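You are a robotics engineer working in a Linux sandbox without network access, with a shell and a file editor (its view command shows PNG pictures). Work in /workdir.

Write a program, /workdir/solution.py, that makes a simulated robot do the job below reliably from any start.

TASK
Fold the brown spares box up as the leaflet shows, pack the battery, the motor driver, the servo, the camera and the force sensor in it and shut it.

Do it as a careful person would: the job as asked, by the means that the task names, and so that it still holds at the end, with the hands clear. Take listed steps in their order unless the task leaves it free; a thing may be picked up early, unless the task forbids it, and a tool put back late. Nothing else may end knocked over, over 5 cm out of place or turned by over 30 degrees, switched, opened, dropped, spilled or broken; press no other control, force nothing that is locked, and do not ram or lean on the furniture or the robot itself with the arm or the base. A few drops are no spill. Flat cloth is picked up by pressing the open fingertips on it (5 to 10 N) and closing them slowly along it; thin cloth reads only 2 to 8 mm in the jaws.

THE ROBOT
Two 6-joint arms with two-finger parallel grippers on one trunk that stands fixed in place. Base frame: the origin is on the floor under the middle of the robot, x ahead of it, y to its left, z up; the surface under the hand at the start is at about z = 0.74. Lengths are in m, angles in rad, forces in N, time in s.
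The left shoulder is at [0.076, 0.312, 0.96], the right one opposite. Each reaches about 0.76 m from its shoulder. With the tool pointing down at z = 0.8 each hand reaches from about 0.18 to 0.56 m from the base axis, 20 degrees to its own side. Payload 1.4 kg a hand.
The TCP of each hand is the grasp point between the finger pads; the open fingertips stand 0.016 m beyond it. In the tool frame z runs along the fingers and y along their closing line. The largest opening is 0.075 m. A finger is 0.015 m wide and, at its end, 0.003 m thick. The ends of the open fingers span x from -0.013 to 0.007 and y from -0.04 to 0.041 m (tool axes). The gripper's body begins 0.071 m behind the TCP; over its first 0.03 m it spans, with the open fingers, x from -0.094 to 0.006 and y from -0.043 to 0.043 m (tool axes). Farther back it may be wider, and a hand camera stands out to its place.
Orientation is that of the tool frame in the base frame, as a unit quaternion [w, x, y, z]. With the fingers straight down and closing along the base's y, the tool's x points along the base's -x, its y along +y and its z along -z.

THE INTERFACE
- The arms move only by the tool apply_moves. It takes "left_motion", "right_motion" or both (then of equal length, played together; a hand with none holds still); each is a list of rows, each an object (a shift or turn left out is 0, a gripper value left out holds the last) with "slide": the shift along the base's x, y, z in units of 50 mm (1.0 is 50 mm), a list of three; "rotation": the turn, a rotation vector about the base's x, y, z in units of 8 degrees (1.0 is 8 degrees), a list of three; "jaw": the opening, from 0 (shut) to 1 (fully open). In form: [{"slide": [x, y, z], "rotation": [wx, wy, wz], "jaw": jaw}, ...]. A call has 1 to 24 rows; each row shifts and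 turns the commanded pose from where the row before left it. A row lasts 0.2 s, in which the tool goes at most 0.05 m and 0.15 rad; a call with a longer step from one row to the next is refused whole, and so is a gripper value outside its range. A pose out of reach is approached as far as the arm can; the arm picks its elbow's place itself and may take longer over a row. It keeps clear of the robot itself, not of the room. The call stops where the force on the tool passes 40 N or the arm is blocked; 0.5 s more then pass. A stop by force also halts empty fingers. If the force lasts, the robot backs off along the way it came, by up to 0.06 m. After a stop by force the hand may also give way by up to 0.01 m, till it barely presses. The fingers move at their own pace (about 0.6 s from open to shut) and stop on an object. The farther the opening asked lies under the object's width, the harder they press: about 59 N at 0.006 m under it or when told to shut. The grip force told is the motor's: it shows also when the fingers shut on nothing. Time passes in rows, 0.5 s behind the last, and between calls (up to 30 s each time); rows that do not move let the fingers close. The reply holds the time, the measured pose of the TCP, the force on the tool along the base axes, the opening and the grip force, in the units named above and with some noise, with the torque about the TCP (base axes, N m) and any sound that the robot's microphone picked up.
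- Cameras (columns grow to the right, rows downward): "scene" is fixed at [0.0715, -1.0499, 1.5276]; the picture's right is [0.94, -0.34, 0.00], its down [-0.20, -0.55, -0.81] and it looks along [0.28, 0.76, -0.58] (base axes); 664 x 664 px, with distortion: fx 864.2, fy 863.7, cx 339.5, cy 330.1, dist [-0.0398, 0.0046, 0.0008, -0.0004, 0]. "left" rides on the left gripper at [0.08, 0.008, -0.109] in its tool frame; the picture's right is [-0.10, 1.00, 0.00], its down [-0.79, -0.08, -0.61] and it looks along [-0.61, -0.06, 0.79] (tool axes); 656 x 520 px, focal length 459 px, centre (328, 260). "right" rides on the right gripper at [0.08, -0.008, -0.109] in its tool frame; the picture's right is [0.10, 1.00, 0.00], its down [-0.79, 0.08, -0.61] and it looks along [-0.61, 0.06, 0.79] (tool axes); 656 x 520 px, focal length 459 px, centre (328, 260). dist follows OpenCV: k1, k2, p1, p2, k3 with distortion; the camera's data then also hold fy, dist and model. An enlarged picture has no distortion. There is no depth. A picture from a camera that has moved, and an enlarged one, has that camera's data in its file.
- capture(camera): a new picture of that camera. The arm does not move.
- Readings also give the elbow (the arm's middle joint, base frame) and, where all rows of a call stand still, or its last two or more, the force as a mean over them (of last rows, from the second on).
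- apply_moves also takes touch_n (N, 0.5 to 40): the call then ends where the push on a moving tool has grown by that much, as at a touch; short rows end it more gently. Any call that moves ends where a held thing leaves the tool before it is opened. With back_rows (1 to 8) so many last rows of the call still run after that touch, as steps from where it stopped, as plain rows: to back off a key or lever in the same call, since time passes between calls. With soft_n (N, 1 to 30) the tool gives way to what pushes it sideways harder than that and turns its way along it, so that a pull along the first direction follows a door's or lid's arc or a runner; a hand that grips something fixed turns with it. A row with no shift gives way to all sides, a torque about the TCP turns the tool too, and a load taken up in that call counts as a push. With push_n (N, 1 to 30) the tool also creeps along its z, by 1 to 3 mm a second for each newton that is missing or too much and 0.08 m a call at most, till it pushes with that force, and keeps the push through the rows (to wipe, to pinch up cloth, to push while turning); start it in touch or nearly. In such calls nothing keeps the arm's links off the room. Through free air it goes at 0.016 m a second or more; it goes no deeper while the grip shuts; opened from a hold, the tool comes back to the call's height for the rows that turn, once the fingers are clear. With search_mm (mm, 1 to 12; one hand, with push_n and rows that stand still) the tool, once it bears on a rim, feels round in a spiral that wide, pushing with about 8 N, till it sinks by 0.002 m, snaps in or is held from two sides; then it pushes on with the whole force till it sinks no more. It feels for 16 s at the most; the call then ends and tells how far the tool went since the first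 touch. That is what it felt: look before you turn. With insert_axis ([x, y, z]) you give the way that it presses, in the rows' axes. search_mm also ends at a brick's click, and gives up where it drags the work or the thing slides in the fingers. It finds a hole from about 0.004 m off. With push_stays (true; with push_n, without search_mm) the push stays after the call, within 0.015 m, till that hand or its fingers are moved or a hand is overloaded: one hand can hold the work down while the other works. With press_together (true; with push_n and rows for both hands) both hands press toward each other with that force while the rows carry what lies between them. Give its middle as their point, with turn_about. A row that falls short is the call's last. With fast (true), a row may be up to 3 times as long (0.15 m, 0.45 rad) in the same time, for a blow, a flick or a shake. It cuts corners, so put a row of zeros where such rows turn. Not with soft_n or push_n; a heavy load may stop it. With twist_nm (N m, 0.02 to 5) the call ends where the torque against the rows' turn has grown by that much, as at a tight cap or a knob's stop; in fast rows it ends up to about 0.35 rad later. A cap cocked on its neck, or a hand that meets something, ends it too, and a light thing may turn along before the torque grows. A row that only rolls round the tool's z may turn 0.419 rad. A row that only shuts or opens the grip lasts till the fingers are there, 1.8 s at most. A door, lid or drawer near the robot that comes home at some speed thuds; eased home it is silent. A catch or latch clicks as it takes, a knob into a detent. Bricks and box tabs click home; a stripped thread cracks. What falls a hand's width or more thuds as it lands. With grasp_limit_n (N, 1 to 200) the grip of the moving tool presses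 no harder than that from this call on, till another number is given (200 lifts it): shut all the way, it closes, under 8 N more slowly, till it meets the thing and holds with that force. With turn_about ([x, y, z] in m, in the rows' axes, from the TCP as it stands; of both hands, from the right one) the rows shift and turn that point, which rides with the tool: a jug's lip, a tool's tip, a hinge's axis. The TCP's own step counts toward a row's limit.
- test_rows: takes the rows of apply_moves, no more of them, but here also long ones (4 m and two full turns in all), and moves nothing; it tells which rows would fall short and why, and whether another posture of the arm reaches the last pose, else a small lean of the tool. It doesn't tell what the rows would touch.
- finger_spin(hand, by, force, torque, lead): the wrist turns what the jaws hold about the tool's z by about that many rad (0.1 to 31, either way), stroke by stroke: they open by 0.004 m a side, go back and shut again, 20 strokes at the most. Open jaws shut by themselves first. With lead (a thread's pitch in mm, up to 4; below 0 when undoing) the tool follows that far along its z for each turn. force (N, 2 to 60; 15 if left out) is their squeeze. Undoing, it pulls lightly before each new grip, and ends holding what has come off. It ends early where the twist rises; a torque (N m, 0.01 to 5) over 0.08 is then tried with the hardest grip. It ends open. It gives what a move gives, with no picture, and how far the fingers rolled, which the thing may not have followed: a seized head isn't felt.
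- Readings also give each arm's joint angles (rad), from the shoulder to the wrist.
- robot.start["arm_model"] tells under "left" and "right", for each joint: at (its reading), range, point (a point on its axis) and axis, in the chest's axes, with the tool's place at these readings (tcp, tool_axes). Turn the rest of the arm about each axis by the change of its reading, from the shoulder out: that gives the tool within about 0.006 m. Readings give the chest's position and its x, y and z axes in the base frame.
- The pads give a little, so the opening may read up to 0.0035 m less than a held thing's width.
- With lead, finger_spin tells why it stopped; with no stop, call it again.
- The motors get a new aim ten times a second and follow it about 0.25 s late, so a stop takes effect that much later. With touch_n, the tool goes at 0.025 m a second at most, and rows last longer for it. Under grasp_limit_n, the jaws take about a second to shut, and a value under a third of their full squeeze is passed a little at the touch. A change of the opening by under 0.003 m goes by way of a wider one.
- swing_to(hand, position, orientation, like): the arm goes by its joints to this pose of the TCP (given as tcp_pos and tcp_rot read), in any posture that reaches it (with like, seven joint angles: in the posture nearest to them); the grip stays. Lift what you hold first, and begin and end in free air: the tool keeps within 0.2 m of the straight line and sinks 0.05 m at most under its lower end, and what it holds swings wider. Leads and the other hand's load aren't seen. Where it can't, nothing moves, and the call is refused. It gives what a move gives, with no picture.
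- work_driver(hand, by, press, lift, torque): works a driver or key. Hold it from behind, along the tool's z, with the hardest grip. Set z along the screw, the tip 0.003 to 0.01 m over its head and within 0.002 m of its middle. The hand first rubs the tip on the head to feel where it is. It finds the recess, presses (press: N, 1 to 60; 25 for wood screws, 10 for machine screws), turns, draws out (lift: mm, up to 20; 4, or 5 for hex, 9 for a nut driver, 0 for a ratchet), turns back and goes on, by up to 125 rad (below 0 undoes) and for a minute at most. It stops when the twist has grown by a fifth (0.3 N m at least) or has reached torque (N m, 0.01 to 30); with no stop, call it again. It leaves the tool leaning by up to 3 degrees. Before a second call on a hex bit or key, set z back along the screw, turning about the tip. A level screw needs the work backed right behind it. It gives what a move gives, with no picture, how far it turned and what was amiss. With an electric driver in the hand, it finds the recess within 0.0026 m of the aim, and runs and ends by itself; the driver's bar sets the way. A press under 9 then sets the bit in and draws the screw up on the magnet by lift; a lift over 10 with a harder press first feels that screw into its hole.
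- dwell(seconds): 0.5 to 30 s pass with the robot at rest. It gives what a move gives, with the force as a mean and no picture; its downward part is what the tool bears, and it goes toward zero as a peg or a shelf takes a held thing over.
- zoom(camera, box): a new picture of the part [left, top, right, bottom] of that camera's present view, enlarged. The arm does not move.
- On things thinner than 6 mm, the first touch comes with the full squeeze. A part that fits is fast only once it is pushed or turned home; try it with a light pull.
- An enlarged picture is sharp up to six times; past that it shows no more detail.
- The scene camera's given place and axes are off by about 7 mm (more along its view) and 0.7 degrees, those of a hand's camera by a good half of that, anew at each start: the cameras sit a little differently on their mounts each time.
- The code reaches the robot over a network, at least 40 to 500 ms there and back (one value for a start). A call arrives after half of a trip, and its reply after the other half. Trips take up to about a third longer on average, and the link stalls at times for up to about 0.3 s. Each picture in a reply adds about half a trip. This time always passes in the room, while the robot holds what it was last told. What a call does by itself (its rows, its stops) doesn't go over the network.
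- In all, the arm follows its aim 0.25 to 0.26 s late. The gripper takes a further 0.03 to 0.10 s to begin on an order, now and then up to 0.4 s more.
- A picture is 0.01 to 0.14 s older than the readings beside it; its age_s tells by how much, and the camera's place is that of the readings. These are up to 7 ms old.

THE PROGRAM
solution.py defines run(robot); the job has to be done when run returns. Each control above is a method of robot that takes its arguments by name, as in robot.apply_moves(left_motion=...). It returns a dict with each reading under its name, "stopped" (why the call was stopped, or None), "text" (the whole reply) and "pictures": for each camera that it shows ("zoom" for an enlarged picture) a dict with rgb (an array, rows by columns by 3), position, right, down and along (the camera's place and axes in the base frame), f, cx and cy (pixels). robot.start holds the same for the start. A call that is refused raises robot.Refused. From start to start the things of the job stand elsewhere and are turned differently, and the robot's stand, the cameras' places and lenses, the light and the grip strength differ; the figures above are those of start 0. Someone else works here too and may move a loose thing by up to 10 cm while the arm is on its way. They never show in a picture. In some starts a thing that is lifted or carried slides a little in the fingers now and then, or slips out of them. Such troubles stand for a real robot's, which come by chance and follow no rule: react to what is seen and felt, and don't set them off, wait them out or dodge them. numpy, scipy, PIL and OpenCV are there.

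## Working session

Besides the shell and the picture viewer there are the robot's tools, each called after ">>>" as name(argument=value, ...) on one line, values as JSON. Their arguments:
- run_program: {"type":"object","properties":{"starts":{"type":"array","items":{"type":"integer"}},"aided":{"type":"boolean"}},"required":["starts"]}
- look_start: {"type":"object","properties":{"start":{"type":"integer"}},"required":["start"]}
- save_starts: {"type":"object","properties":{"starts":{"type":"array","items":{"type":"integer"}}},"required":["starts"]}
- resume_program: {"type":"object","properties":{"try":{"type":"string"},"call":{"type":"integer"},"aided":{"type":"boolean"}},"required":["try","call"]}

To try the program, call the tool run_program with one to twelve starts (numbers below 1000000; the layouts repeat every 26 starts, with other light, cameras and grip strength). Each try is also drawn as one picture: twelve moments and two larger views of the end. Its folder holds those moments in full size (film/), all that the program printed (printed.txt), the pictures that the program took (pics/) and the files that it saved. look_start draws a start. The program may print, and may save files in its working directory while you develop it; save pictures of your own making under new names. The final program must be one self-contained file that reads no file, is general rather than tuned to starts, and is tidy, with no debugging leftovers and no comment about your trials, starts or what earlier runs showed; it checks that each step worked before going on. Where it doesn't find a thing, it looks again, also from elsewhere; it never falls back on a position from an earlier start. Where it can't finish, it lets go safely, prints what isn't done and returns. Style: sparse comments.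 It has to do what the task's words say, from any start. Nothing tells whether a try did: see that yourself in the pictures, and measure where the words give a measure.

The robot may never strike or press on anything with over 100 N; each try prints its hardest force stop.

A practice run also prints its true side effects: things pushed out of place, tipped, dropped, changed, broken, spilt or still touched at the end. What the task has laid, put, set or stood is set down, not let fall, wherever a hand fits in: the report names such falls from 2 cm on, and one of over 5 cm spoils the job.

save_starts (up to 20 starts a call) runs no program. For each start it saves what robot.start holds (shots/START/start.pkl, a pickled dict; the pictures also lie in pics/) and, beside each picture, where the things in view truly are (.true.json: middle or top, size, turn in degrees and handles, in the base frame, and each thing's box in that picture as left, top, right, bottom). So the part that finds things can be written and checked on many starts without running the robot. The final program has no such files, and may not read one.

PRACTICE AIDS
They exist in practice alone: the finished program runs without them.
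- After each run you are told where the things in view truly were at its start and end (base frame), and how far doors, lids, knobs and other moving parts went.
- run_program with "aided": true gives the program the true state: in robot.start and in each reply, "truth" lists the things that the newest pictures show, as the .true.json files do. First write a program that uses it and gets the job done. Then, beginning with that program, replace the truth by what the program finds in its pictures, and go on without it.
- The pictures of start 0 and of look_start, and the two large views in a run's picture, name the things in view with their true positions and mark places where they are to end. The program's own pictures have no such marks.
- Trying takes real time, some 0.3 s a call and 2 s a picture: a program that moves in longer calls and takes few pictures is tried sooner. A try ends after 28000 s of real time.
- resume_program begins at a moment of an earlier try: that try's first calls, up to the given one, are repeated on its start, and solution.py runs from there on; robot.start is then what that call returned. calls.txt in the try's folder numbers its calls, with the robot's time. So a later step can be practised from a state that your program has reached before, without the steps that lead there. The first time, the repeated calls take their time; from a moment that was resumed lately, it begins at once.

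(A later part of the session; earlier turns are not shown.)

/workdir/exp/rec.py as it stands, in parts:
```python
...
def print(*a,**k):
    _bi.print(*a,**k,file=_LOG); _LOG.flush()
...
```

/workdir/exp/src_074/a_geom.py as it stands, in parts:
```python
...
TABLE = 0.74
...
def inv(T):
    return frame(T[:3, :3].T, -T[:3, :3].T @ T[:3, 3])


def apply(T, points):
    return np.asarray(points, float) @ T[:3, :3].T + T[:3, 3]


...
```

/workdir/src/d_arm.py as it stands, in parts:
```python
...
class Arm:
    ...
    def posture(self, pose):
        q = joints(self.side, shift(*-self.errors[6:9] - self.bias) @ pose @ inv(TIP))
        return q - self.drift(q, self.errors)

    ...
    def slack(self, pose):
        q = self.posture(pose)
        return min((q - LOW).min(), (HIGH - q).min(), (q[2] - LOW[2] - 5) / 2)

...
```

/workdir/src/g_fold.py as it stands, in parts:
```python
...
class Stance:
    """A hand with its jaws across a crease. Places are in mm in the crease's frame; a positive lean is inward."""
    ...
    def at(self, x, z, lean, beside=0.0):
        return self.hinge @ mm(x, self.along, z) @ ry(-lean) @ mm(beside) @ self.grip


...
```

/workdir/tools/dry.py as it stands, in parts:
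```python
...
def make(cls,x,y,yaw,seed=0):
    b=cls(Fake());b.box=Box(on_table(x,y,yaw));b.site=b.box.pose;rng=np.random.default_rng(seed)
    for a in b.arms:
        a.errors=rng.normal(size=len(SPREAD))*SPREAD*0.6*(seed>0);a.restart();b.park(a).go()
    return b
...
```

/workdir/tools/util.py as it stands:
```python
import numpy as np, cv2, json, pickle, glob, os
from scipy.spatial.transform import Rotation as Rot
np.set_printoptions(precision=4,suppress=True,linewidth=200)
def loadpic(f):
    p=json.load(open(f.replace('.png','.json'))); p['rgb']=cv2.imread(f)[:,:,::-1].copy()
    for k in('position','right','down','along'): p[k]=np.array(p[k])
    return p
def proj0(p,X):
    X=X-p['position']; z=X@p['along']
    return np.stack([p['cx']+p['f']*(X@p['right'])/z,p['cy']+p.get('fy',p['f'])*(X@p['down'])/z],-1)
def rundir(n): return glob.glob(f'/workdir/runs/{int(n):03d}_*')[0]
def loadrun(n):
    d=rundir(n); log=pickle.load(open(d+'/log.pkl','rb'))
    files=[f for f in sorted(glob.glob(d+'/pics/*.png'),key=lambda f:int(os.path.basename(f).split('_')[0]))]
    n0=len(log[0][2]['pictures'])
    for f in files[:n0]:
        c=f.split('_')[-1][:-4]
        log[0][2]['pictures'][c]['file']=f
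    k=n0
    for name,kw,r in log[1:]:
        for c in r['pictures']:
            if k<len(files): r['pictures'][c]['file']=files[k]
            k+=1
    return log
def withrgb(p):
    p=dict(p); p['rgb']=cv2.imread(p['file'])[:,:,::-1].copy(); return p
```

```bash
cd /workdir && for s in 3 8 9 0 5 11; do echo == $s; grep -a -n "^hold\|STOPPED\|Stopped\|click" runs/076_start$s/log.txt | cut -c1-70 | tr '\n' ';'; echo; done
```

```text
== 3
251:hold 6 346 0.039 5.0 75;265:hold 12 351 0.041 0.0 75;281:hold 12 263 0.040 0.0 75;295:hold 5 267 0.085 9.0 75;353:hold 3 133 0.047 3.34 0;405:hold 3 114 0.046 3.34 0;452:hold 3 145 0.046 3.34 0;511:hold 3 124 0.040 3.34 75;517:STOPPED the box has moved;521:Stopped, as the inner wall's tabs would not go home. Not done: fol;
== 8
286:hold 2 372 0.087 13.0 75;299:hold 12 368 0.079 0.0 None;306:hold 12 270 0.046 0.0 75;320:hold 5 270 0.055 12.0 75;375:hold 3 134 0.039 3.34 0;398:STOPPED stopped in row 7 (right hand): the force on the tool passe;407:hold 3 109 0.037 0.84 75;456:hold 3 154 0.036 3.34 75;507:hold 3 154 0.037 3.34 75;518:STOPPED the box has moved;522:Stopped, as the inner wall's tabs would not go home. Not done: fol;
== 9
236:hold 4 369 0.092 9.0 75;247:hold 12 373 0.082 0.0 None;254:hold 12 251 0.038 0.0 75;270:hold 5 255 0.043 12.0 75;313:hold 3 135 0.033 3.34 75;370:hold 3 117 0.044 3.34 0;414:hold 3 131 0.034 3.34 75;450:STOPPED stopped in row 3 (left hand): the force on the tool passed;481:hold 3 119 0.034 3.34 75;530:Stopped, as the inner wall's tabs would not go home. Not done: fol;
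== 0
153:STOPPED stopped in row 2 (left hand): the force on the tool passed;232:hold 4 359 0.085 9.0 75;243:hold 12 362 0.066 0.0 None;252:hold 12 263 0.042 0.0 75;268:hold 10 263 0.044 8.0 75;323:hold 3 129 0.046 3.34 0;345:   !! 264 ['heard: click, click', 'stopped in row 15 (right hand):;
== 5
70:STOPPED stopped in row 2 (left hand): the force on the tool passed ;237:hold 12 330 0.037 0.0 75;252:hold 12 324 0.045 4.0 75;262:hold 6 285 0.041 5.0 75;278:hold 4 282 0.058 9.0 75;337:hold 3 94 0.039 3.34 0;385:   !! 299 ['heard: click, click'];554:STOPPED stopped in row 2 (right hand): the force on the tool passe;
== 11
207:hold 2 374 0.079 13.0 75;220:hold 7 370 0.063 5.0 None;227:hold 12 205 0.042 4.0 75;243:hold 12 211 0.044 0.0 75;365:hold 2 135 0.013 0.84 75;376:STOPPED stopped in row 3 (right hand): the force on the tool passe;383:hold 3 133 0.021 3.34 75;412:   !! 308 ['heard: click, click'];
```

```bash
cd /workdir && W=130 ./sl 076_start3 350 404; echo; W=130 ./sl 076_start0 321 352
```

```text
  #257 fit 81/85 box 369,30,2.8 iw=18~1(20)
Q rest 18 a=20 r0.3 w73.7 g0 F-1,-2 cop16 heel8,37.3 box-5
hold 3 133 0.047 3.34 0
#258 t612 l -0,55,43 d -1,1,-1 F -0,1,1 w0.0 | box 373,31,3
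  #259 fit 231/281 box 366,29,3.0
#261 t616 l 0,55,3 d -2,3,-2 F -6,4,27 w0.0 | box 373,30,3 fw=0
#262 t619 r -14,-160,55 d 1,0,0 F 3,0,-0 w73.7 |
  #263 fit 185/200 box 370,30,2.8
#265 t623 r -14,-190,1 d -0,-2,2 F -3,-0,4 w0.0 |
#266 t624 r -14,-176,1 d 0,-5,2 F 4,-7,6 w0.0 |
#267 t626 r -14,-164,23 d -1,-5,-2 F 4,-5,-1 w0.0 | lbe=91 fw=2 wt=6 iw=34
#268 t628 r -14,-146,42 d -1,-6,-5 F -2,-4,-1 w0.0 | fw=12 wt=10 iw=42
#269 t629 r -14,-137,53 d 0,-6,-4 F 4,-4,-2 w0.0 | fw=22 wt=11 iw=43
#270 t630 r -14,-124,55 d -0,-7,-0 F -4,-6,3 w19.9 | fw=35 wt=15 iw=65
#271 t632 r -14,-117,56 d -0,-4,2 F -3,-6,3 w39.2 | fw=50 iw=80 rfe=79
#272 t633 r -14,-106,56 d -0,-4,0 F -1,-3,3 w48.3 | ls=78 lfe=83 fw=65 wt=14 iw=84 rfe=83
#273 t636 r -14,-71,57 d 1,1,3 F 0,-2,2 w47.3 | lfe=89 fw=88 wt=8 iw=61 rfe=89
#274 t638 r -14,-68,41 d 0,-3,10 F 3,-4,20 w42.9 | lfe=92 fw=91 wt=9 iw=86 rfe=92
#275 t639 r -14,-69,41 d 0,-2,6 F 3,-3,16 w41.3 | ls=80 wt=12 iw=94
#276 t640 r -14,-69,36 d -0,-1,5 F 2,-0,14 w39.9 | ls=81 wt=14 iw=99
#277 t642 r -14,-71,30 d -1,3,5 F 1,-2,11 w37.9 | box 374,30,3 ls=82 wt=16 iw=105
#278 t644 r -14,-72,24 d -1,2,6 F 1,-1,15 w35.2 | ls=83 lfe=90 fw=90 wt=18 iw=111 rfe=90
#279 t648 r -14,-85,7 d -1,1,-2 F -2,-2,6 w10.2 | ls=88 wt=57 iw=121
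#280 t650 r -14,-83,7 d -1,0,-1 F -3,-3,6 w8.6 | wt=59
#281 t652 r -14,-80,8 d -1,1,-0 F 5,3,0 w19.2 | wt=49 iw=117
#282 t654 r -14,-80,24 d 1,0,-3 F 1,1,-5 w20.0 | wt=46
#283 t656 r -14,-86,22 d 1,2,-4 F -5,-5,5 w9.1 | box 375,30,3 wt=57 iw=122
#284 t658 r -14,-87,18 d 2,4,-1 F -3,-10,10 w11.0 | box 376,30,3 wt=59 iw=120
#285 t660 r -14,-90,18 d 2,5,-1 F 0,-10,11 w14.0 | box 376,31,3 wt=61 iw=119
#286 t662 r -14,-76,25 d 2,1,-2 F 4,4,-1 w27.9 | box 376,30,3 ls=86 fw=89 wt=44 iw=107
#287 t667 r -14,-85,7 d 1,1,-3 F -1,-1,6 w10.2 | ls=88 fw=90 wt=58 iw=120
#288 t669 r -14,-83,7 d 1,-0,-2 F -3,-4,6 w9.0 | wt=60
#289 t670 r -14,-80,8 d 0,1,-1 F -4,-3,0 w19.3 | wt=52 iw=115
#290 t673 r -14,-80,24 d 2,-0,-2 F -5,-3,-1 w19.2 | box 376,30,4 wt=48 iw=116
#291 t674 r -14,-86,22 d 2,2,-1 F -3,-5,10 w9.1 | wt=57 iw=122
#292 t676 r -14,-87,18 d 1,4,2 F -3,-8,13 w10.8 | wt=60 iw=120
#293 t678 r -14,-90,18 d 1,5,2 F -1,-9,14 w14.0 | wt=61 iw=119
#294 t680 r -14,-76,25 d 2,1,-2 F 5,4,-2 w28.4 | box 377,30,4 ls=86 fw=89 wt=43 iw=107
   !! 295 ['row 8 (right hand): the held thing left the tool
   !! 296 ['row 6 (right hand): the held thing left the tool
#296 t686 r -14,-85,7 d 1,1,-2 F -1,-2,0 w10.5 | box 378,29,3 ls=88 fw=90 wt=57 iw=120
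#297 t688 r -14,-83,7 d 2,-1,-3 F -2,-4,10 w9.1 | wt=60
#298 t690 r -14,-80,8 d 0,0,-1 F -4,-4,-0 w19.3 | wt=52 iw=114
#299 t693 r -14,-80,24 d 1,-1,-3 F -5,-4,-3 w18.5 | wt=49 iw=116
#300 t695 r -14,-86,22 d 1,2,-3 F -4,-6,10 w9.3 | box 378,30,3 wt=58 iw=122
#301 t696 r -14,-87,18 d 1,3,-0 F -1,-9,14 w11.0 | wt=59 iw=120
#302 t698 r -14,-90,18 d 1,4,-0 F 1,-9,14 w14.2 | wt=61 iw=119
#303 t701 r -14,-76,25 d 2,0,-5 F 5,4,-1 w28.1 | ls=86 fw=89 wt=44 iw=108
#304 t705 r -14,-71,96 d 1,0,-5 F -0,-0,-2 w74.9 | ls=80 lfe=80 fw=52 wt=32 iw=69 rfe=80
#305 t707 l -4,54,43 d -5,2,-4 F 0,1,-2 w0.0 | box 370,34,3
  #307 fit 176/179 box 365,35,2.7 fw=49~1(52) wt=53~2(32) iw=52~1(69)

  #244 fit 82/85 box 371,29,0.6 wt=0~0(18) iw=18~1(-1) rfe=80~1(72)
Q rest 18 a=-1 r0.0 w73.6 g0 F-2,-2 cop20 heel-7,37.1 box-3
hold 3 129 0.046 3.34 0
#245 t543 l -0,55,43 d 0,-0,1 F -0,0,2 w0.0 | box 364,27,0
  #246 fit 235/282 box 371,30,0.8 wt=0~0(18) iw=18~1(-1) rfe=80~1(72)
#248 t547 l 0,55,3 d -3,1,-3 F -6,3,26 w0.0 |
#249 t549 r -14,-160,57 d 1,-0,1 F -5,-0,1 w73.6 |
  #250 fit 164/192 box 366,28,0.5 wt=0~0(18) iw=18~1(-1)
#252 t553 r -14,-190,3 d 1,-1,1 F -3,0,1 w0.2 |
#253 t554 r -14,-176,3 d -0,-3,-1 F 3,-3,-2 w0.2 |
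#254 t556 r -14,-164,23 d 0,-5,-4 F 3,-5,-1 w0.2 | fw=2 wt=31 iw=6
#255 t557 r -14,-146,42 d -0,-5,-4 F 1,-4,-1 w0.2 | fw=12 wt=40 iw=9
#256 t559 r -14,-137,53 d 0,-3,-3 F 0,-4,-3 w0.2 | fw=23 wt=43
#257 t560 r -14,-124,55 d 0,-4,1 F -3,-6,2 w19.7 | fw=35 wt=60 iw=11 rs=81 rfe=73
#258 t561 r -14,-117,56 d 1,-2,1 F -4,-6,3 w39.6 | box 365,27,0 fw=45 wt=77 rs=78 rfe=76
#259 t562 r -14,-106,56 d 1,-4,-1 F 2,-3,2 w48.3 | ls=80 lfe=81 fw=57 wt=82 iw=9 rs=77 rfe=81
#260 t564 r -14,-71,57 d 0,-1,2 F -1,-3,2 w47.4 | lfe=93 fw=83 wt=60 iw=5 rfe=95
#261 t566 r -14,-68,41 d 1,2,1 F -2,-3,9 w43.0 | ls=89 lfe=104 fw=91 wt=78 iw=22 rs=90 rfe=104
#262 t568 r -14,-70,32 d 1,1,1 F 0,-0,6 w39.2 | ls=90 lfe=93 wt=98 iw=20 rs=90 rfe=93
#263 t569 r -14,-74,22 d 1,2,0 F -2,0,4 w32.1 | lfe=91 iw=41 rfe=91
   !! 264 ['heard: click, click', 'row 15 (right hand): the held thing left the tool
#264 t573 r -14,-85,7 d -1,3,5 F 0,-0,2 w9.3 | ls=89 lfe=90 fw=90 wt=81 iw=100 rs=89 rfe=90
#265 t577 r -14,-71,96 d 2,-0,-3 F 4,2,-0 w75.1 | box 365,26,0 iw=98
#266 t579 l 4,56,43 d -2,1,-4 F 0,-0,-2 w0.0 | box 362,29,0
  #268 fit 104/117 box 368,32,0.2
solo right wing left 0 0.0 36
#269 t590 l 95,230,30 d -4,3,-2 F -4,0,1 w75.0 |
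```

```bash
cd /workdir && ls runs/076_start3/pics | wc -l; ls runs/076_start3/pics | tail -50 | grep png | tr '\n' ' '; ls runs/076_start3 runs/076_start3/film
```

```text
212
264_right.png 265_scene.png 271_right.png 273_right.png 274_scene.png 279_right.png 281_right.png 282_scene.png 288_right.png 290_left.png 291_scene.png 294_right.png 295_scene.png 340_right.png 343_left.png 344_scene.png 347_right.png 348_scene.png 384_right.png 388_left.png 389_scene.png 392_right.png 393_scene.png 442_right.png 445_left.png runs/076_start3:
calls.txt
film
film.png
fits.pkl
log.pkl
log.txt
pics
printed.txt
solution.py
states.pkl

runs/076_start3/film:
00_0s.png
01_55s.png
02_97s.png
03_161s.png
04_243s.png
05_329s.png
06_429s.png
07_519s.png
08_589s.png
09_726s.png
10_827s.png
11_956s.png
```

```bash
cd /workdir && W=120 ./sl 076_start8 372 432 | grep -v "fit\|!!"; echo; W=120 ./sl 076_start9 311 369 | grep -v "fit\|!!" | head -36
```

```text
Q rest 15 a=16 r-0.2 w73.6 g0 F-1,-0 cop4 heel1,36.9 box-11
hold 3 134 0.039 3.34 0
#291 t756 l -0,42,43 d 1,1,1 F -0,1,3 w0.1 | box 361,33,1
#294 t761 l -0,42,3 d -1,2,-1 F 0,5,23 w0.1 |
#295 t763 r -14,-161,54 d 2,1,-1 F -5,0,0 w73.6 |
#298 t768 r -14,-191,1 d 1,1,1 F -3,-0,3 w0.1 |
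#299 t770 r -14,-177,1 d -0,-3,1 F 2,-7,8 w0.1 |
#300 t772 r -14,-164,23 d -0,-8,-7 F 3,-6,-0 w0.1 | wt=7 iw=28
#301 t773 r -14,-146,42 d -0,-5,-7 F 3,-5,-1 w0.1 | fw=13 wt=13 iw=36
#302 t775 r -14,-137,53 d 0,-3,-4 F 1,-5,-0 w0.1 | fw=27
#303 t776 r -14,-124,55 d -1,-2,-0 F -1,-4,2 w19.9 | fw=58 wt=9 iw=27 rs=81 rfe=82
#304 t778 r -14,-117,56 d -1,-1,-0 F -4,-5,3 w39.8 | lfe=86 ls=76 fw=78 wt=5 iw=19 rs=80 rfe=87
#305 t779 r -14,-106,56 d -1,-4,-3 F 5,-2,-1 w47.4 | lfe=91 fw=91 rfe=91
#306 t782 r -14,-71,57 d -1,-19,-13 F -1,-12,0 w46.7 | lfe=146 ls=69 fw=104 wt=6 rs=70 rfe=151
#307 t784 r -14,-70,33 d -8,-15,16 F 7,-7,29 w38.5 | lfe=155 ls=62 fw=111 wt=15 rs=62 rfe=156
#308 t787 r -14,-94,42 d -4,11,6 F -1,3,14 w39.0 | lfe=156 ls=48 fw=120 wt=5 rs=48 rfe=157
#309 t789 r -14,-69,36 d -5,-7,10 F 3,-5,19 w39.9 | lfe=162 ls=45 fw=124 wt=10 rs=45 rfe=162
#310 t791 r -14,-71,57 d 1,2,-1 F 4,-0,-2 w47.0 | lfe=129 fw=112 wt=4 rs=47 rfe=130
#311 t793 r -14,-68,41 d 0,9,-0 F -3,-2,6 w43.0 | lfe=155 ls=48 fw=120 wt=35 iw=41 rs=49 rfe=157
#312 t795 r -14,-71,30 d 1,12,1 F -1,1,10 w38.3 | lfe=166 fw=122 wt=56 iw=38 rfe=166
#313 t797 r -15,-70,30 d 0,0,0 F 2,-1,8 w21.6 | lfe=169 ls=58 fw=102 wt=117 iw=17 rs=60 rfe=169
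STOPPED row 7 (right hand):  passed its limit at 40 N
#314 t804 l -3,42,80 d -1,1,-3 F 0,-0,-2 w11.9 r -15,-70,80 d 0,2,-7 F 1,0,-1 w33.4 | box 360,40,1 lfe=107 ls=62 fw=74 w
#315 t806 l -3,42,80 d -1,1,-3 F -1,0,-2 w11.9 |
#316 t807 r -15,-70,80 d 0,2,-6 F 1,1,-2 w33.4 | lfe=106 rfe=105
#318 t814 r -111,-37,131 d -0,0,-5 F 2,2,-0 w75.1 | lfe=99 fw=71 wt=61 rfe=99
hold 3 109 0.037 0.84 75
#321 t826 l -30,55,43 d -0,1,-1 F -0,-1,2 w74.9 |
#324 t832 l -30,55,3 d -5,5,-2 F -3,10,30 w74.3 |
#325 t833 l -30,55,3 d -4,4,-1 F -4,9,29 w74.3 |
#326 t837 r -14,-35,116 d -1,1,-3 F -4,-2,0 w75.1 | box 360,39,1
#329 t842 r -14,-82,76 d 0,0,-3 F 1,-0,2 w0.2 | box 361,38,1
#330 t844 r -14,-90,36 d -0,-4,-2 F 2,-4,6 w48.0 | lfe=101 ls=78 fw=24 wt=110 iw=25 rfe=101
#331 t846 r -14,-71,57 d -0,3,-0 F -3,-2,4 w48.1 | lfe=141 ls=73 fw=48 wt=109 iw=26 rfe=143
#332 t848 r -14,-68,41 d -0,-0,-6 F -3,-3,4 w42.9 | lfe=133 ls=70 fw=42 wt=112 iw=28 rbe=93 rfe=134
#333 t850 r -14,-72,24 d 0,-2,-6 F 2,1,4 w33.8 | fw=35 wt=136 iw=31
#334 t855 r -14,-85,7 d -1,-3,-4 F -1,-2,13 w10.2 | lfe=99 fw=-0 wt=152 iw=28 rfe=99
#335 t857 r -14,-83,7 d -2,-5,-4 F -1,-3,12 w7.1 |
#336 t859 r -14,-80,8 d -1,-2,-3 F -1,-2,3 w19.2 | box 361,37,1 fw=7 wt=150 iw=29
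#337 t861 r -14,-80,24 d 1,0,-6 F 0,-0,-1 w20.2 | fw=19 wt=149 rfe=102
#338 t863 r -14,-86,22 d 2,3,-9 F 0,-1,1 w0.1 |
#339 t865 r -14,-87,18 d 3,4,-10 F -2,-3,0 w0.1 |
#340 t867 r -14,-90,18 d 4,7,-12 F -2,-2,1 w0.1 | box 362,36,1
#341 t869 r -14,-76,25 d -0,0,-5 F 2,0,-2 w28.2 | fw=20
#342 t874 r -14,-85,7 d 0,0,-3 F 2,1,14 w9.9 | fw=10 wt=151 iw=28 rfe=99
#343 t876 r -14,-83,7 d -1,-2,-4 F -1,-1,14 w6.8 | fw=5
#344 t878 r -14,-80,8 d -0,1,-3 F -3,-3,2 w18.7 | box 362,35,1 fw=14

Q rest 17 a=13 r0.5 w75.1 g0 F-2,-1 cop22 heel-6,37.7 box-7
hold 3 135 0.033 3.34 75
#247 t607 l -30,55,43 d -2,-2,1 F 2,-2,1 w74.5 | box 363,65,0
#250 t612 l -30,55,3 d -5,1,-2 F -6,5,32 w74.4 |
#251 t613 l -30,55,3 d -2,0,2 F -8,6,27 w74.4 |
#252 t616 r -14,-160,55 d 3,0,1 F -3,0,1 w75.1 |
#255 t620 r -14,-190,1 d 1,-2,1 F -0,-3,3 w0.1 | box 364,64,0
#256 t622 r -14,-176,1 d 0,-3,0 F 2,-3,1 w0.1 |
#257 t624 r -14,-164,23 d 1,-6,-3 F 4,-5,-1 w0.1 | fw=2 wt=12 iw=26
#258 t625 r -14,-146,42 d 0,-7,-3 F 1,-5,-2 w0.1 | fw=14 wt=16 iw=32
#259 t627 r -14,-137,53 d 1,-5,-2 F 1,-5,-0 w0.1 | fw=24 wt=18 iw=34
#260 t628 r -14,-124,55 d 1,-6,2 F -2,-7,3 w19.8 | fw=34 wt=38 iw=39
#261 t629 r -14,-117,56 d 1,-3,2 F -4,-6,3 w39.4 | fw=45 wt=55
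#262 t631 r -14,-106,56 d 1,-3,-1 F 3,-1,3 w48.3 | lfe=85 fw=59 wt=61 iw=37 rfe=82 rs=81
#263 t633 r -14,-71,57 d 0,-1,3 F -0,-3,3 w46.7 | lfe=92 fw=84 wt=43 iw=25 rfe=88 rs=80
#264 t635 r -14,-68,41 d 1,-1,5 F -1,-4,11 w42.4 | ls=83 lfe=100 fw=91 wt=35 iw=67 rfe=95 rs=82
#265 t637 r -14,-69,36 d 1,-1,0 F 1,1,6 w40.5 | ls=85 lfe=94 wt=52 iw=70 rfe=94 rs=85
#266 t638 r -14,-72,25 d 0,1,1 F -0,0,5 w34.9 | ls=86 lfe=91 fw=89 wt=57 iw=80 rfe=91 rs=86
#267 t648 r -14,-85,7 d 2,1,-3 F 5,3,2 w9.8 | box 365,63,0 ls=88 lfe=90 fw=90 wt=58 iw=120 rfe=90 rs=88
#268 t650 r -14,-83,7 d 2,-0,-4 F -0,-3,8 w8.5 | wt=60
#269 t652 r -14,-80,8 d 2,0,-1 F 3,1,-0 w19.2 | box 366,63,0 fw=90 wt=53 iw=114
#270 t654 r -14,-80,24 d 3,-0,-4 F 8,4,-2 w18.6 | box 366,63,1 wt=49 iw=116
#271 t656 r -14,-86,22 d 4,2,-3 F 2,-2,10 w9.7 | box 367,63,1 fw=91 wt=57 iw=122
#272 t658 r -14,-87,18 d 4,3,0 F 0,-7,13 w11.3 | wt=60 iw=120
#273 t660 r -14,-90,18 d 3,5,-0 F 10,-4,15 w11.1 |
#274 t662 r -14,-76,25 d 3,-0,-2 F -3,-2,-1 w28.0 | ls=86 fw=89 wt=43 iw=106 rs=86
#275 t668 r -14,-85,7 d 2,1,-3 F -5,-4,1 w11.4 | box 368,62,1 ls=88 lbe=92 fw=91 wt=54 iw=122 rs=88
#276 t670 r -14,-83,7 d 3,-1,-4 F -1,-5,8 w8.9 | wt=60 iw=120
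#277 t672 r -14,-80,8 d 2,-1,-3 F 3,2,0 w19.1 | wt=52 iw=115
#278 t674 r -14,-80,24 d 3,-1,-5 F 1,2,0 w23.0 | box 369,62,1 fw=90 wt=47
#279 t676 r -14,-86,22 d 4,1,-5 F -5,-8,7 w9.4 | box 370,63,1 fw=91 wt=57 iw=122
#280 t678 r -14,-87,18 d 5,3,-1 F -3,-9,12 w10.8 | box 371,64,2 wt=60 iw=120
#281 t680 r -14,-90,18 d -1,4,-1 F 10,-5,12 w11.3 | box 367,61,0
#282 t682 r -14,-76,25 d 3,-1,-7 F 3,2,-4 w28.2 | box 368,61,0 ls=86 fw=89 wt=44 iw=110 rs=86
#284 t687 r -14,-85,7 d 3,-0,-3 F 1,2,0 w13.1 | box 369,60,0 ls=88 fw=90 wt=56 iw=118 rs=88
#285 t689 r -14,-83,7 d 2,-3,-4 F -2,-6,7 w9.2 | wt=60 iw=120
```

```bash
cd /workdir && W=120 ./sl 076_start5 335 388 | grep -v "fit\|!!"; echo; W=120 ./sl 076_start11 363 414 | grep -v "fit\|!!"
```

```text
Q rest 19 a=12 r0.0 w75.1 g0 F-1,-2 cop-0 heel5,37.2 box-3
hold 3 94 0.039 3.34 0
#255 t631 r 0,55,43 d -0,2,1 F 3,2,0 w0.1 | box 383,73,-179
#258 t636 r 0,55,3 d 2,4,-3 F 4,4,24 w0.1 | fw=0
#259 t638 l 14,-160,56 d -1,-0,1 F 4,-0,1 w75.1 |
#262 t643 l 14,-190,2 d 0,-1,0 F 1,-0,0 w0.0 |
#263 t644 l 14,-176,2 d 0,-4,0 F -3,-6,5 w0.0 |
#264 t646 l 14,-164,23 d 1,-4,-3 F -2,-5,-1 w0.0 | fw=3 wt=17 iw=21
#265 t648 l 14,-146,42 d -0,-6,-5 F -4,-5,-2 w0.0 | fw=12 wt=24 iw=27
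#266 t650 l 14,-137,53 d 0,-4,-3 F -0,-5,-2 w0.0 | fw=22 wt=26 iw=28
#267 t651 l 14,-124,55 d -1,-5,-3 F 1,-5,0 w19.4 | fw=29 wt=54 iw=33 lfe=66 ls=79
#268 t652 l 14,-117,56 d -1,-2,0 F 3,-4,3 w39.5 | fw=45 wt=65 lfe=72 ls=74
#269 t654 l 14,-106,56 d -1,-2,-1 F -1,-2,3 w48.2 | rfe=85 fw=61 wt=66 iw=29 lfe=90
#270 t656 l 14,-71,57 d 0,-0,1 F 4,-3,3 w47.3 | rfe=93 fw=84 wt=47 iw=22 lfe=97
#271 t658 l 14,-68,41 d 2,-1,10 F -5,-4,25 w42.8 | rs=81 rfe=103 fw=92 wt=34 iw=57 lfe=107 ls=81
#272 t660 l 14,-69,41 d 1,1,9 F -4,-4,22 w41.2 | rs=82 wt=38 ls=82
#273 t662 l 14,-69,39 d 1,1,10 F -5,-2,23 w41.2 | wt=40 ls=84
#274 t663 l 14,-77,41 d 0,6,6 F -4,3,17 w41.6 | rs=84 fw=92 wt=41 iw=60 ls=85
#275 t665 l 14,-69,36 d 1,1,0 F -0,-0,5 w41.1 | rs=86 rfe=94 fw=91 wt=59 iw=62 lfe=94 ls=86
#276 t666 l 14,-72,25 d 1,2,1 F -0,1,5 w34.9 | rs=87 rfe=92 wt=66 iw=70 lfe=92
#277 t671 l 14,-85,7 d 0,2,-2 F -1,0,7 w10.3 | rs=88 rfe=90 wt=69 iw=109 lfe=90 ls=88
#278 t673 l 14,-83,7 d 1,1,-1 F 2,-4,7 w8.6 | wt=71
#279 t675 l 14,-80,8 d 1,2,-1 F 4,-3,-0 w19.5 | box 384,73,-179 fw=89 wt=65 iw=102
#280 t677 l 14,-80,24 d -1,1,-2 F -5,2,-2 w19.3 | box 384,74,-179 wt=61 iw=104
#281 t680 l 14,-86,22 d -2,3,-2 F 3,-6,10 w9.3 | fw=90 wt=68 iw=112
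#282 t681 l 14,-87,18 d -2,5,1 F 0,-9,15 w11.2 | box 384,73,-179 wt=71 iw=109
#283 t683 l 14,-90,18 d -1,6,1 F -7,-7,16 w14.6 | wt=76 iw=105
#284 t686 l 14,-76,25 d 0,1,-1 F -3,1,-2 w28.4 | wt=74
#285 t690 l 14,-85,7 d -4,2,-2 F 2,-0,2 w8.6 | box 385,74,-179 wt=73 iw=108
#286 t692 l 14,-83,7 d -4,1,-3 F 1,-3,11 w8.7 | wt=69 iw=111
#287 t694 l 14,-80,8 d -3,1,-2 F 1,-1,-0 w19.2 | fw=89 wt=66 iw=102
#288 t696 l 14,-80,24 d -3,1,-3 F 2,-2,-2 w19.9 | wt=62
#289 t698 l 14,-86,22 d -3,3,-3 F 3,-6,10 w9.3 | fw=90 wt=70 iw=110
#290 t700 l 14,-87,18 d -3,4,-0 F -2,-9,15 w10.6 | wt=73 iw=108
#291 t702 l 14,-90,18 d -3,5,-1 F -6,-8,16 w14.8 | wt=77 iw=103
#292 t705 l 14,-76,25 d 1,0,-2 F -4,3,-2 w27.8 | fw=90 wt=76
#293 t709 l 14,-85,7 d -4,2,-3 F -0,-0,9 w10.5 | wt=73 iw=106
#294 t711 l 14,-83,7 d -4,0,-3 F -1,-4,9 w9.1 | fw=90 iw=107
#295 t713 l 14,-80,8 d -1,-1,-1 F 0,1,0 w18.8 |
#296 t715 l 14,-80,24 d -0,-1,-4 F -2,-0,-2 w19.8 |
#297 t717 l 14,-86,22 d -1,2,-3 F 5,-8,6 w9.4 | box 386,74,-179 wt=72 iw=108
#298 t719 l 14,-87,18 d -1,4,-0 F -1,-9,14 w11.4 | wt=75 iw=105
#299 t721 l 14,-90,18 d -1,5,-0 F -8,-6,16 w14.9 | wt=79 iw=101
#300 t726 l 14,-71,96 d -1,1,-3 F -0,1,-2 w75.1 | fw=90 wt=78
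#301 t728 r -4,51,43 d 3,2,-6 F -3,-3,-1 w0.1 | box 382,72,-179

Q rest 16 a=2 r0.2 w74.9 g0 F-6,0 cop33 heel-3,38.8 box-4
hold 2 135 0.013 0.84 75
#266 t700 l -30,55,43 d 1,0,-0 F -0,-0,2 w74.9 | box 371,71,-5
#269 t705 l -30,55,3 d -4,1,-2 F -6,3,26 w74.7 | box 371,70,-5
#270 t710 r -14,-161,54 d -1,-1,1 F -0,1,2 w75.0 |
#273 t715 r -14,-191,1 d -0,0,1 F -2,-3,6 w0.1 | rbe=93
#274 t717 r -15,-183,5 d 0,0,0 F -3,0,2 w0.1 | box 372,70,-5 iw=5 wt=16
STOPPED row 3 (right hand):  passed its limit at 40 N
#275 t719 l -29,55,80 d -5,3,-5 F -0,0,-1 w75.1 r -15,-183,80 d -1,-2,-4 F 1,0,-2 w12.1 | box 371,72,-5 lbe=92
#276 t721 l -29,55,80 d -3,2,-3 F 2,-1,-0 w75.1 |
#277 t722 r -15,-183,80 d -1,-2,-4 F 0,-1,-2 w12.1 |
#279 t730 r -82,-83,131 d -0,-2,-3 F 1,3,1 w74.7 |
hold 3 133 0.021 3.34 75
#282 t741 l -30,55,43 d -4,-0,-3 F 3,-0,1 w75.1 |
#285 t747 l -30,55,3 d -7,2,-3 F -7,4,36 w74.5 | box 372,72,-5
#286 t749 l -30,55,3 d -5,1,-1 F -7,3,30 w74.5 |
#287 t750 l -30,55,3 d -5,2,-1 F -7,3,29 w74.5 | box 372,71,-5
#288 t755 r -14,-159,59 d 1,-2,-1 F 0,-0,1 w74.7 | box 372,71,-6
#291 t761 r -14,-189,4 d -0,-4,-2 F -3,-1,4 w0.1 | box 373,71,-6 lfe=80
#292 t762 r -14,-175,4 d 0,-4,-2 F -3,-3,5 w0.1 |
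#293 t764 r -14,-164,23 d 0,-6,-5 F 2,-4,-2 w0.1 | iw=8 wt=25 fw=2
#294 t766 r -14,-146,42 d -0,-7,-6 F 1,-4,-1 w0.1 | iw=14 wt=37 fw=10
#295 t768 r -14,-137,53 d 0,-5,-4 F 1,-3,-2 w0.1 | iw=15 wt=42 fw=18
#296 t770 r -14,-124,55 d 1,-8,-3 F 0,-7,4 w19.8 | wt=65 fw=27
#297 t771 r -14,-117,56 d 1,-7,-3 F -3,-6,2 w39.2 | wt=86 fw=36
#298 t773 r -14,-106,56 d 0,-10,-5 F -1,-5,3 w48.0 | lfe=90 iw=13 wt=92 fw=47 rfe=85
#299 t775 r -14,-71,57 d -1,-4,-1 F 0,-2,4 w47.2 | lfe=92 iw=8 wt=68 fw=78 rfe=88
#300 t778 r -14,-68,41 d -1,0,1 F 3,-1,11 w43.2 | lfe=106 iw=18 wt=86 fw=91 ls=92 rfe=101 rs=91
#301 t779 r -14,-70,31 d -1,3,7 F 5,1,18 w39.0 | lfe=104 iw=27 wt=82 rfe=99
#302 t780 r -14,-71,27 d -2,1,1 F -0,-0,5 w35.6 | lfe=92 iw=40 wt=89 ls=89 rfe=92 rs=89
#304 t786 r -14,-85,7 d 1,1,-2 F -3,-4,2 w13.0 | box 374,70,-6 lfe=90 iw=105 wt=74 fw=90 rfe=90
#305 t789 r -14,-83,7 d 0,-0,-4 F -1,-5,8 w9.0 | iw=103 wt=78
#306 t791 r -14,-80,8 d 1,-2,-2 F -1,-1,-1 w18.9 | iw=101
#307 t793 r -14,-80,24 d 1,-1,-3 F 3,3,-2 w19.8 |
#308 t795 r -14,-86,22 d 3,3,-3 F -4,-9,9 w9.5 | box 376,70,-5 wt=79
#309 t800 r -14,-72,96 d 1,-2,-5 F 3,3,-1 w75.1 |
```

```bash
cd /workdir && cat tools/dev.py | head -40; cat tools/dry2.py; cat mk
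```

```text
import sys; sys.path.insert(0,'/workdir/tools')
from util import *
exec(''.join(open(f).read() for f in sorted(glob.glob('/workdir/src/[a-z]_*.py'))))
def overlay(box,view,scale=1.0):
    im=cv2.resize(np.clip(view.rgb*np.where(view.free,1.15,0.7)[...,None],0,255).astype(np.uint8)[:,:,::-1],None,fx=scale,fy=scale).copy()
    o,p,uv,n,band,backed=box.edges(view)
    if len(o):
        c=box.contrast(view,uv,n,band,backed,2).max(1)
        for q,k,b in zip(uv,c,backed): cv2.circle(im,tuple(((q*scale-.5)*8).astype(int)),10,((0,255,0) if not b else (255,200,0)) if k>0.13 else (0,0,255),-1,cv2.LINE_AA,3)
    return im
def grid(ims,cols,f='/workdir/v/a.png'):
    ims=list(ims)
    while len(ims)%cols: ims.append(ims[0]*0)
    cv2.imwrite(f,np.vstack([np.hstack(ims[i:i+cols]) for i in range(0,len(ims),cols)]))
def tname(n): return n[17:].replace('lid wing','wing').replace('lid flap','flap')
def shot(s):
    st=pickle.load(open(f'/workdir/shots/{s}/start.pkl','rb'));T={}
    for f in glob.glob(f'/workdir/shots/{s}/pics/*.true.json'):
        for t in json.load(open(f))['things']: T[t['name']]=t
    return st,T
def readpose(r,h):
    w=list(r[h+'_tcp_rot']);return frame(Rot.from_quat(w[1:]+w[:1]).as_matrix(),r[h+'_tcp_pos'])
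def loaddir(d):
    log=pickle.load(open(d+'/log.pkl','rb'))
    files=sorted(glob.glob(d+'/pics/*.png'),key=lambda f:int(os.path.basename(f).split('_')[0]))
    k=len(log[0][2]['pictures'])
    for f in files[:k]: log[0][2]['pictures'][f.split('_')[-1][:-4]]['file']=f
    for name,kw,r in log[1:]:
        for c in r['pictures']:
            if k<len(files): r['pictures'][c]['file']=files[k]
            k+=1
    return log
class Replay:
    Refused=KeyError
    def __init__(s,d): s.log=loaddir(d);s.i=0;s.start=s.get(0)
    def get(s,i): r=dict(s.log[i][2]);r['pictures']={c:withrgb(p) for c,p in r['pictures'].items()};return r
    def __getattr__(s,n):
        def g(**k):
            s.i+=1
            while s.log[s.i][0]!=n: s.i+=1
# whole-job kinematic dry run on a known layout
from dry import *
import builtins
def world(s):
    S=pickle.load(open('/workdir/set.pkl','rb'))[s];return S['T']
def job(T,seed=0):
    b=make(Job,*T['brown spares box']['centre'][:2],T['brown spares box']['yaw'],seed)
    for p in b.parts: p.pose=on_table(*T[p.name]['centre'][:2],T[p.name]['yaw']);p.lying=True
    return b
class V: pass
def glance(s,arm):
    s.rig.play();v=V();v.parts=[p for p in s.parts if p not in(s.left.load,s.right.load)]
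    for p in v.parts: p.lying=True
    return v
def look(s,arm,*a):
    v=glance(s,arm);v.parts=[];s.box.unseen.clear();s.lost=False;return v
Bench.glance=glance;Bench.look=look;Arm.trust=lambda s,v:None
Box.mismatch=lambda s,v:0
_w=Arm.width
_bg=Mover.best_grasp
def bg(s,part,places):
    t=time.time();arm,h=_bg(s,part,places);arm.fake=h.span;CPU.append(time.time()-t);return arm,h
Mover.best_grasp=bg;CPU=[]
_put=Mover.put
def put(s,arm,*a): _put(s,arm,*a);arm.fake=0
Mover.put=put
Arm.width=property(lambda s:max(getattr(s,'fake',0)-2,_w.fget(s)))
_r=Folder.roll_front
def r(s):
    _r(s);s.box.lock()
Folder.roll_front=r
if __name__=='__main__':
  for n in map(int,sys.argv[2:]):
    print('=== layout',n);b=job(world(n));b.edge=[.23,.33,.33,.28,.18,.23,.28,.23,.23,.18,.28,.28,.18][n];t=time.time();CPU.clear();R=b.rig.robot
    try:
        b.lay_out();b.make_room(0.005);print('room',b.room(np.array([p.pose[:3,3] for p in b.parts])).round(3),[p.pose[:2,3].round(2).tolist() for p in b.parts],R.t)
        if sys.argv[1]=='all': b.fold_tray();b.fold_lid()
        else:
            b.settle();b.box.lock();b.box.angle.update({'left back ear':90,'right back ear':90,'left wing':95,'right wing':95,'flap':37,'back wall':36})
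        t1=R.t;b.fill();t2=R.t;print([((inv(b.box.pose)@p.pose)[:2,3]*1e3).round().tolist()+[round(heading(inv(b.box.pose)@p.pose))] for p in b.parts]);b.close();b.retire()
        print('sim',round(t1),round(t2-t1),round(R.t-t2),'cpu',round(time.time()-t),'plan',np.round(max(CPU),1))
    except Failed as e: print('FAILED',e)
#!/bin/bash
# mk NAME [RUNDIRPREFIX:CALL ...]
cat src/[a-y]_*.py exp/$1.py exp/rec.py > solution.py
shift
[ -n "$1" ] && python3 - "$@" <<'P' >> solution.py
import pickle,glob,base64,sys
out=[]
for a in sys.argv[1:]:
    r,c=a.split(':');c=int(c);d=glob.glob(f'runs/{r}')[0]
    S=pickle.load(open(d+'/states.pkl','rb'));L=pickle.load(open(d+'/log.pkl','rb'))
    out.append((a,c,base64.b64encode(S[c])))
print('_SAVED=',out)
P
python3 -m py_compile solution.py
```

```bash
cd /workdir && ./py - <<'E'
from PIL import Image
im=Image.open('runs/076_start3/pics/295_scene.png');print(im.size)
im2=Image.open('runs/076_start3/film/09_726s.png');print(im2.size)
a=im.crop((230,180,480,480)).resize((750,900),Image.LANCZOS)
b=im2.resize((int(im2.size[0]*900/im2.size[1]),900),Image.LANCZOS)
o=Image.new('RGB',(750+b.size[0],900));o.paste(a,(0,0));o.paste(b,(750,0));o=o.resize((o.size[0]*2//3,600));o.save('v/a.png')
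E
```

```text
(664, 664)
(640, 400)
```

View /workdir/v/a.png

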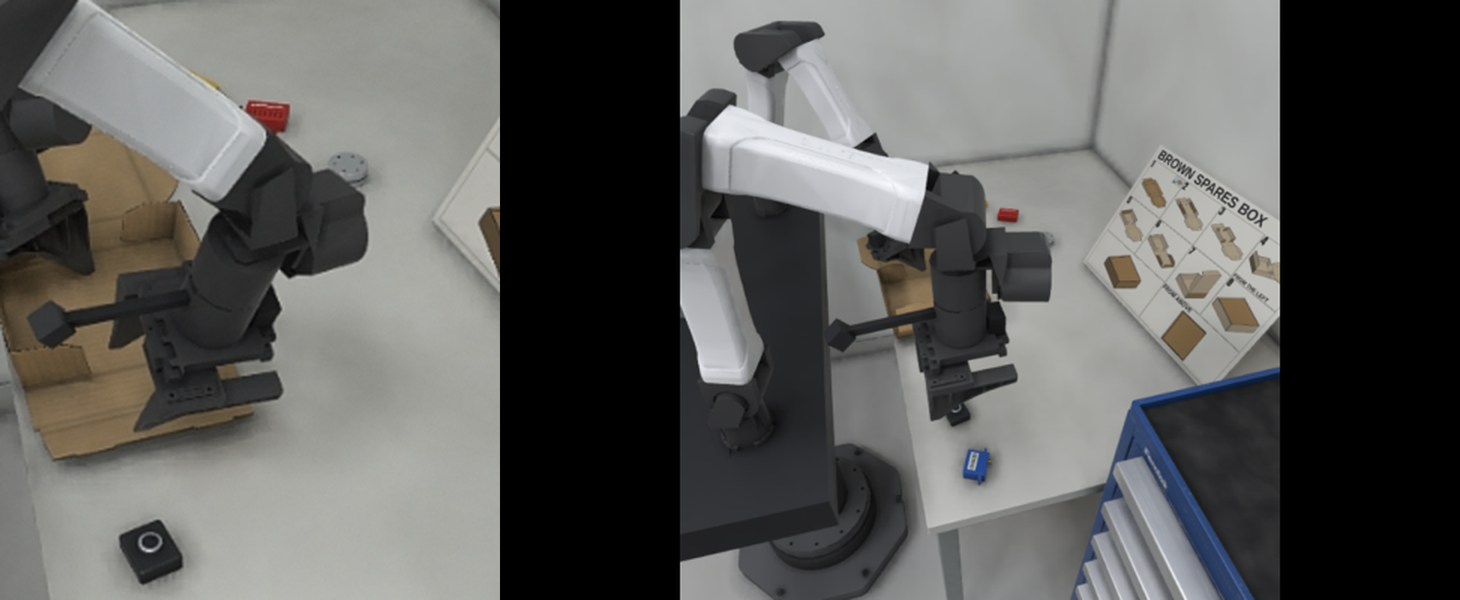

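```bash
cd /workdir && cat tools/dry.py && ./py - <<'E'
import sys; sys.path.insert(0,'tools')
from dry import *
for x,y in ((0.365,0.03),(0.38,0.03),(0.38,0.08),(0.416,0.03),(0.416,0.08),(0.43,0.03),(0.38,-0.03)):
    b=make(Job,x,y,0,0)
    out=[]
    for flip in (90,-90):
      for sway in (-24,24):
        st=Stance(b.box,b.right,'front wall',45,flip,sway)
        p=st.at(-3.5,8,0)
        rail=apply(p,(-0.083,0,-0.098))
        if rail[2]-TABLE<0.08: out.append(f'flip{flip} sway{sway} slack {b.right.slack(p):.0f} q {b.right.posture(p).round()} rail {(apply(inv(b.box.pose),rail)*1e3).round()}')
    print(x,y,*out)
E
```

```text
# kinematic dry run
from dev import *
import time
class Fake:
    n=0
    Refused=KeyError
    def __init__(s,n=7):
        s.start=shot(n)[0]; s.s={k:v for k,v in s.start.items() if k!='pictures'}; s.s['text']='t:'; s.s['stopped']=None; s.t=0
        for h in('left','right'): s.s[h+'_ft_force']=[0,0,22]
    def apply_moves(s,**k):
        for h in('left','right'):
            for r in k.get(h+'_motion',[]):
                w=list(s.s[h+'_tcp_rot']);q=(Rot.from_rotvec(np.radians(8)*np.array(r['rotation']))*Rot.from_quat(w[1:]+w[:1])).as_quat()
                s.s[h+'_tcp_rot']=[q[3],*q[:3]];s.s[h+'_tcp_pos']=np.array(s.s[h+'_tcp_pos'])+0.05*np.array(r['slide']);s.s[h+'_grip_width']=r['jaw']*.075
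        s.t+=.8+.2*max(len(k.get(h+'_motion',[])) for h in('left','right'))
        return dict(s.s)
    def news(s): return ""
    def dwell(s,seconds): s.t+=seconds;return dict(s.s)
def fakelook(s,arm,*a):
    s.rig.play();s.box.unseen.clear();s.lost=False
Bench.look=fakelook
_take=Arm.take;WORST=[]
def take(s,n):
    m=min(s.slack(p) for p,_,_ in s.rows[:n])
    if m<-1: WORST.append(round(m));print('   LIMIT',s.name,round(m),[f.name for f in __import__('traceback').extract_stack()[-6:-2]])
    return _take(s,n)
Arm.take=take
def make(cls,x,y,yaw,seed=0):
    b=cls(Fake());b.box=Box(on_table(x,y,yaw));b.site=b.box.pose;rng=np.random.default_rng(seed)
    for a in b.arms:
        a.errors=rng.normal(size=len(SPREAD))*SPREAD*0.6*(seed>0);a.restart();b.park(a).go()
    return b
if __name__=='__main__':
    b=make(Folder,*map(float,sys.argv[1:4]));t=time.time()
    _r=Folder.roll_front
    def r(s):
        _r(s)
        s.box.lock()
    Folder.roll_front=r
    b.fold_tray();b.fold_lid();b.shut();print('sim',b.rig.robot.t,'cpu',time.time()-t)
0.365 0.03 flip90 sway-24 slack 19 q [ 33.  61.  70.  69. -13.  31.] rail [ 71. -83.  65.] flip-90 sway24 slack -18 q [  46.   35.  122.    4.   17. -136.] rail [-71. -83.  65.]
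0.38 0.03 flip90 sway-24 slack 15 q [ 32.  64.  64.  72. -13.  30.] rail [ 71. -83.  65.] flip-90 sway24 slack -20 q [  45.   37.  120.    5.   17. -138.] rail [-71. -83.  65.]
0.38 0.08 flip90 sway-24 slack 7 q [ 37.  72.  47.  80. -14.  35.] rail [ 71. -83.  65.] flip-90 sway24 slack -15 q [  50.   42.  109.   13.   18. -133.] rail [-71. -83.  65.]
0.416 0.03 flip90 sway-24 slack 5 q [ 30.  74.  44.  83. -12.  28.] rail [ 71. -83.  65.] flip-90 sway24 slack -24 q [  41.   40.  113.    8.   15. -142.] rail [-71. -83.  65.]
0.416 0.08 flip90 sway-24 slack -15 q [ 35.  89.  13.  97. -13.  33.] rail [ 71. -83.  65.] flip-90 sway24 slack -19 q [  46.   45.  102.   15.   17. -137.] rail [-71. -83.  65.]
0.43 0.03 flip90 sway-24 slack -2 q [ 29.  81.  30.  90. -11.  27.] rail [ 71. -83.  65.] flip-90 sway24 slack -25 q [  39.   42.  110.    9.   15. -143.] rail [-71. -83.  65.]
0.38 -0.03 flip90 sway-24 slack 21 q [ 26.  58.  77.  67. -10.  24.] rail [ 71. -83.  65.] flip-90 sway24 slack -28 q [  37.   31.  131.   -3.   14. -146.] rail [-71. -83.  65.]
```

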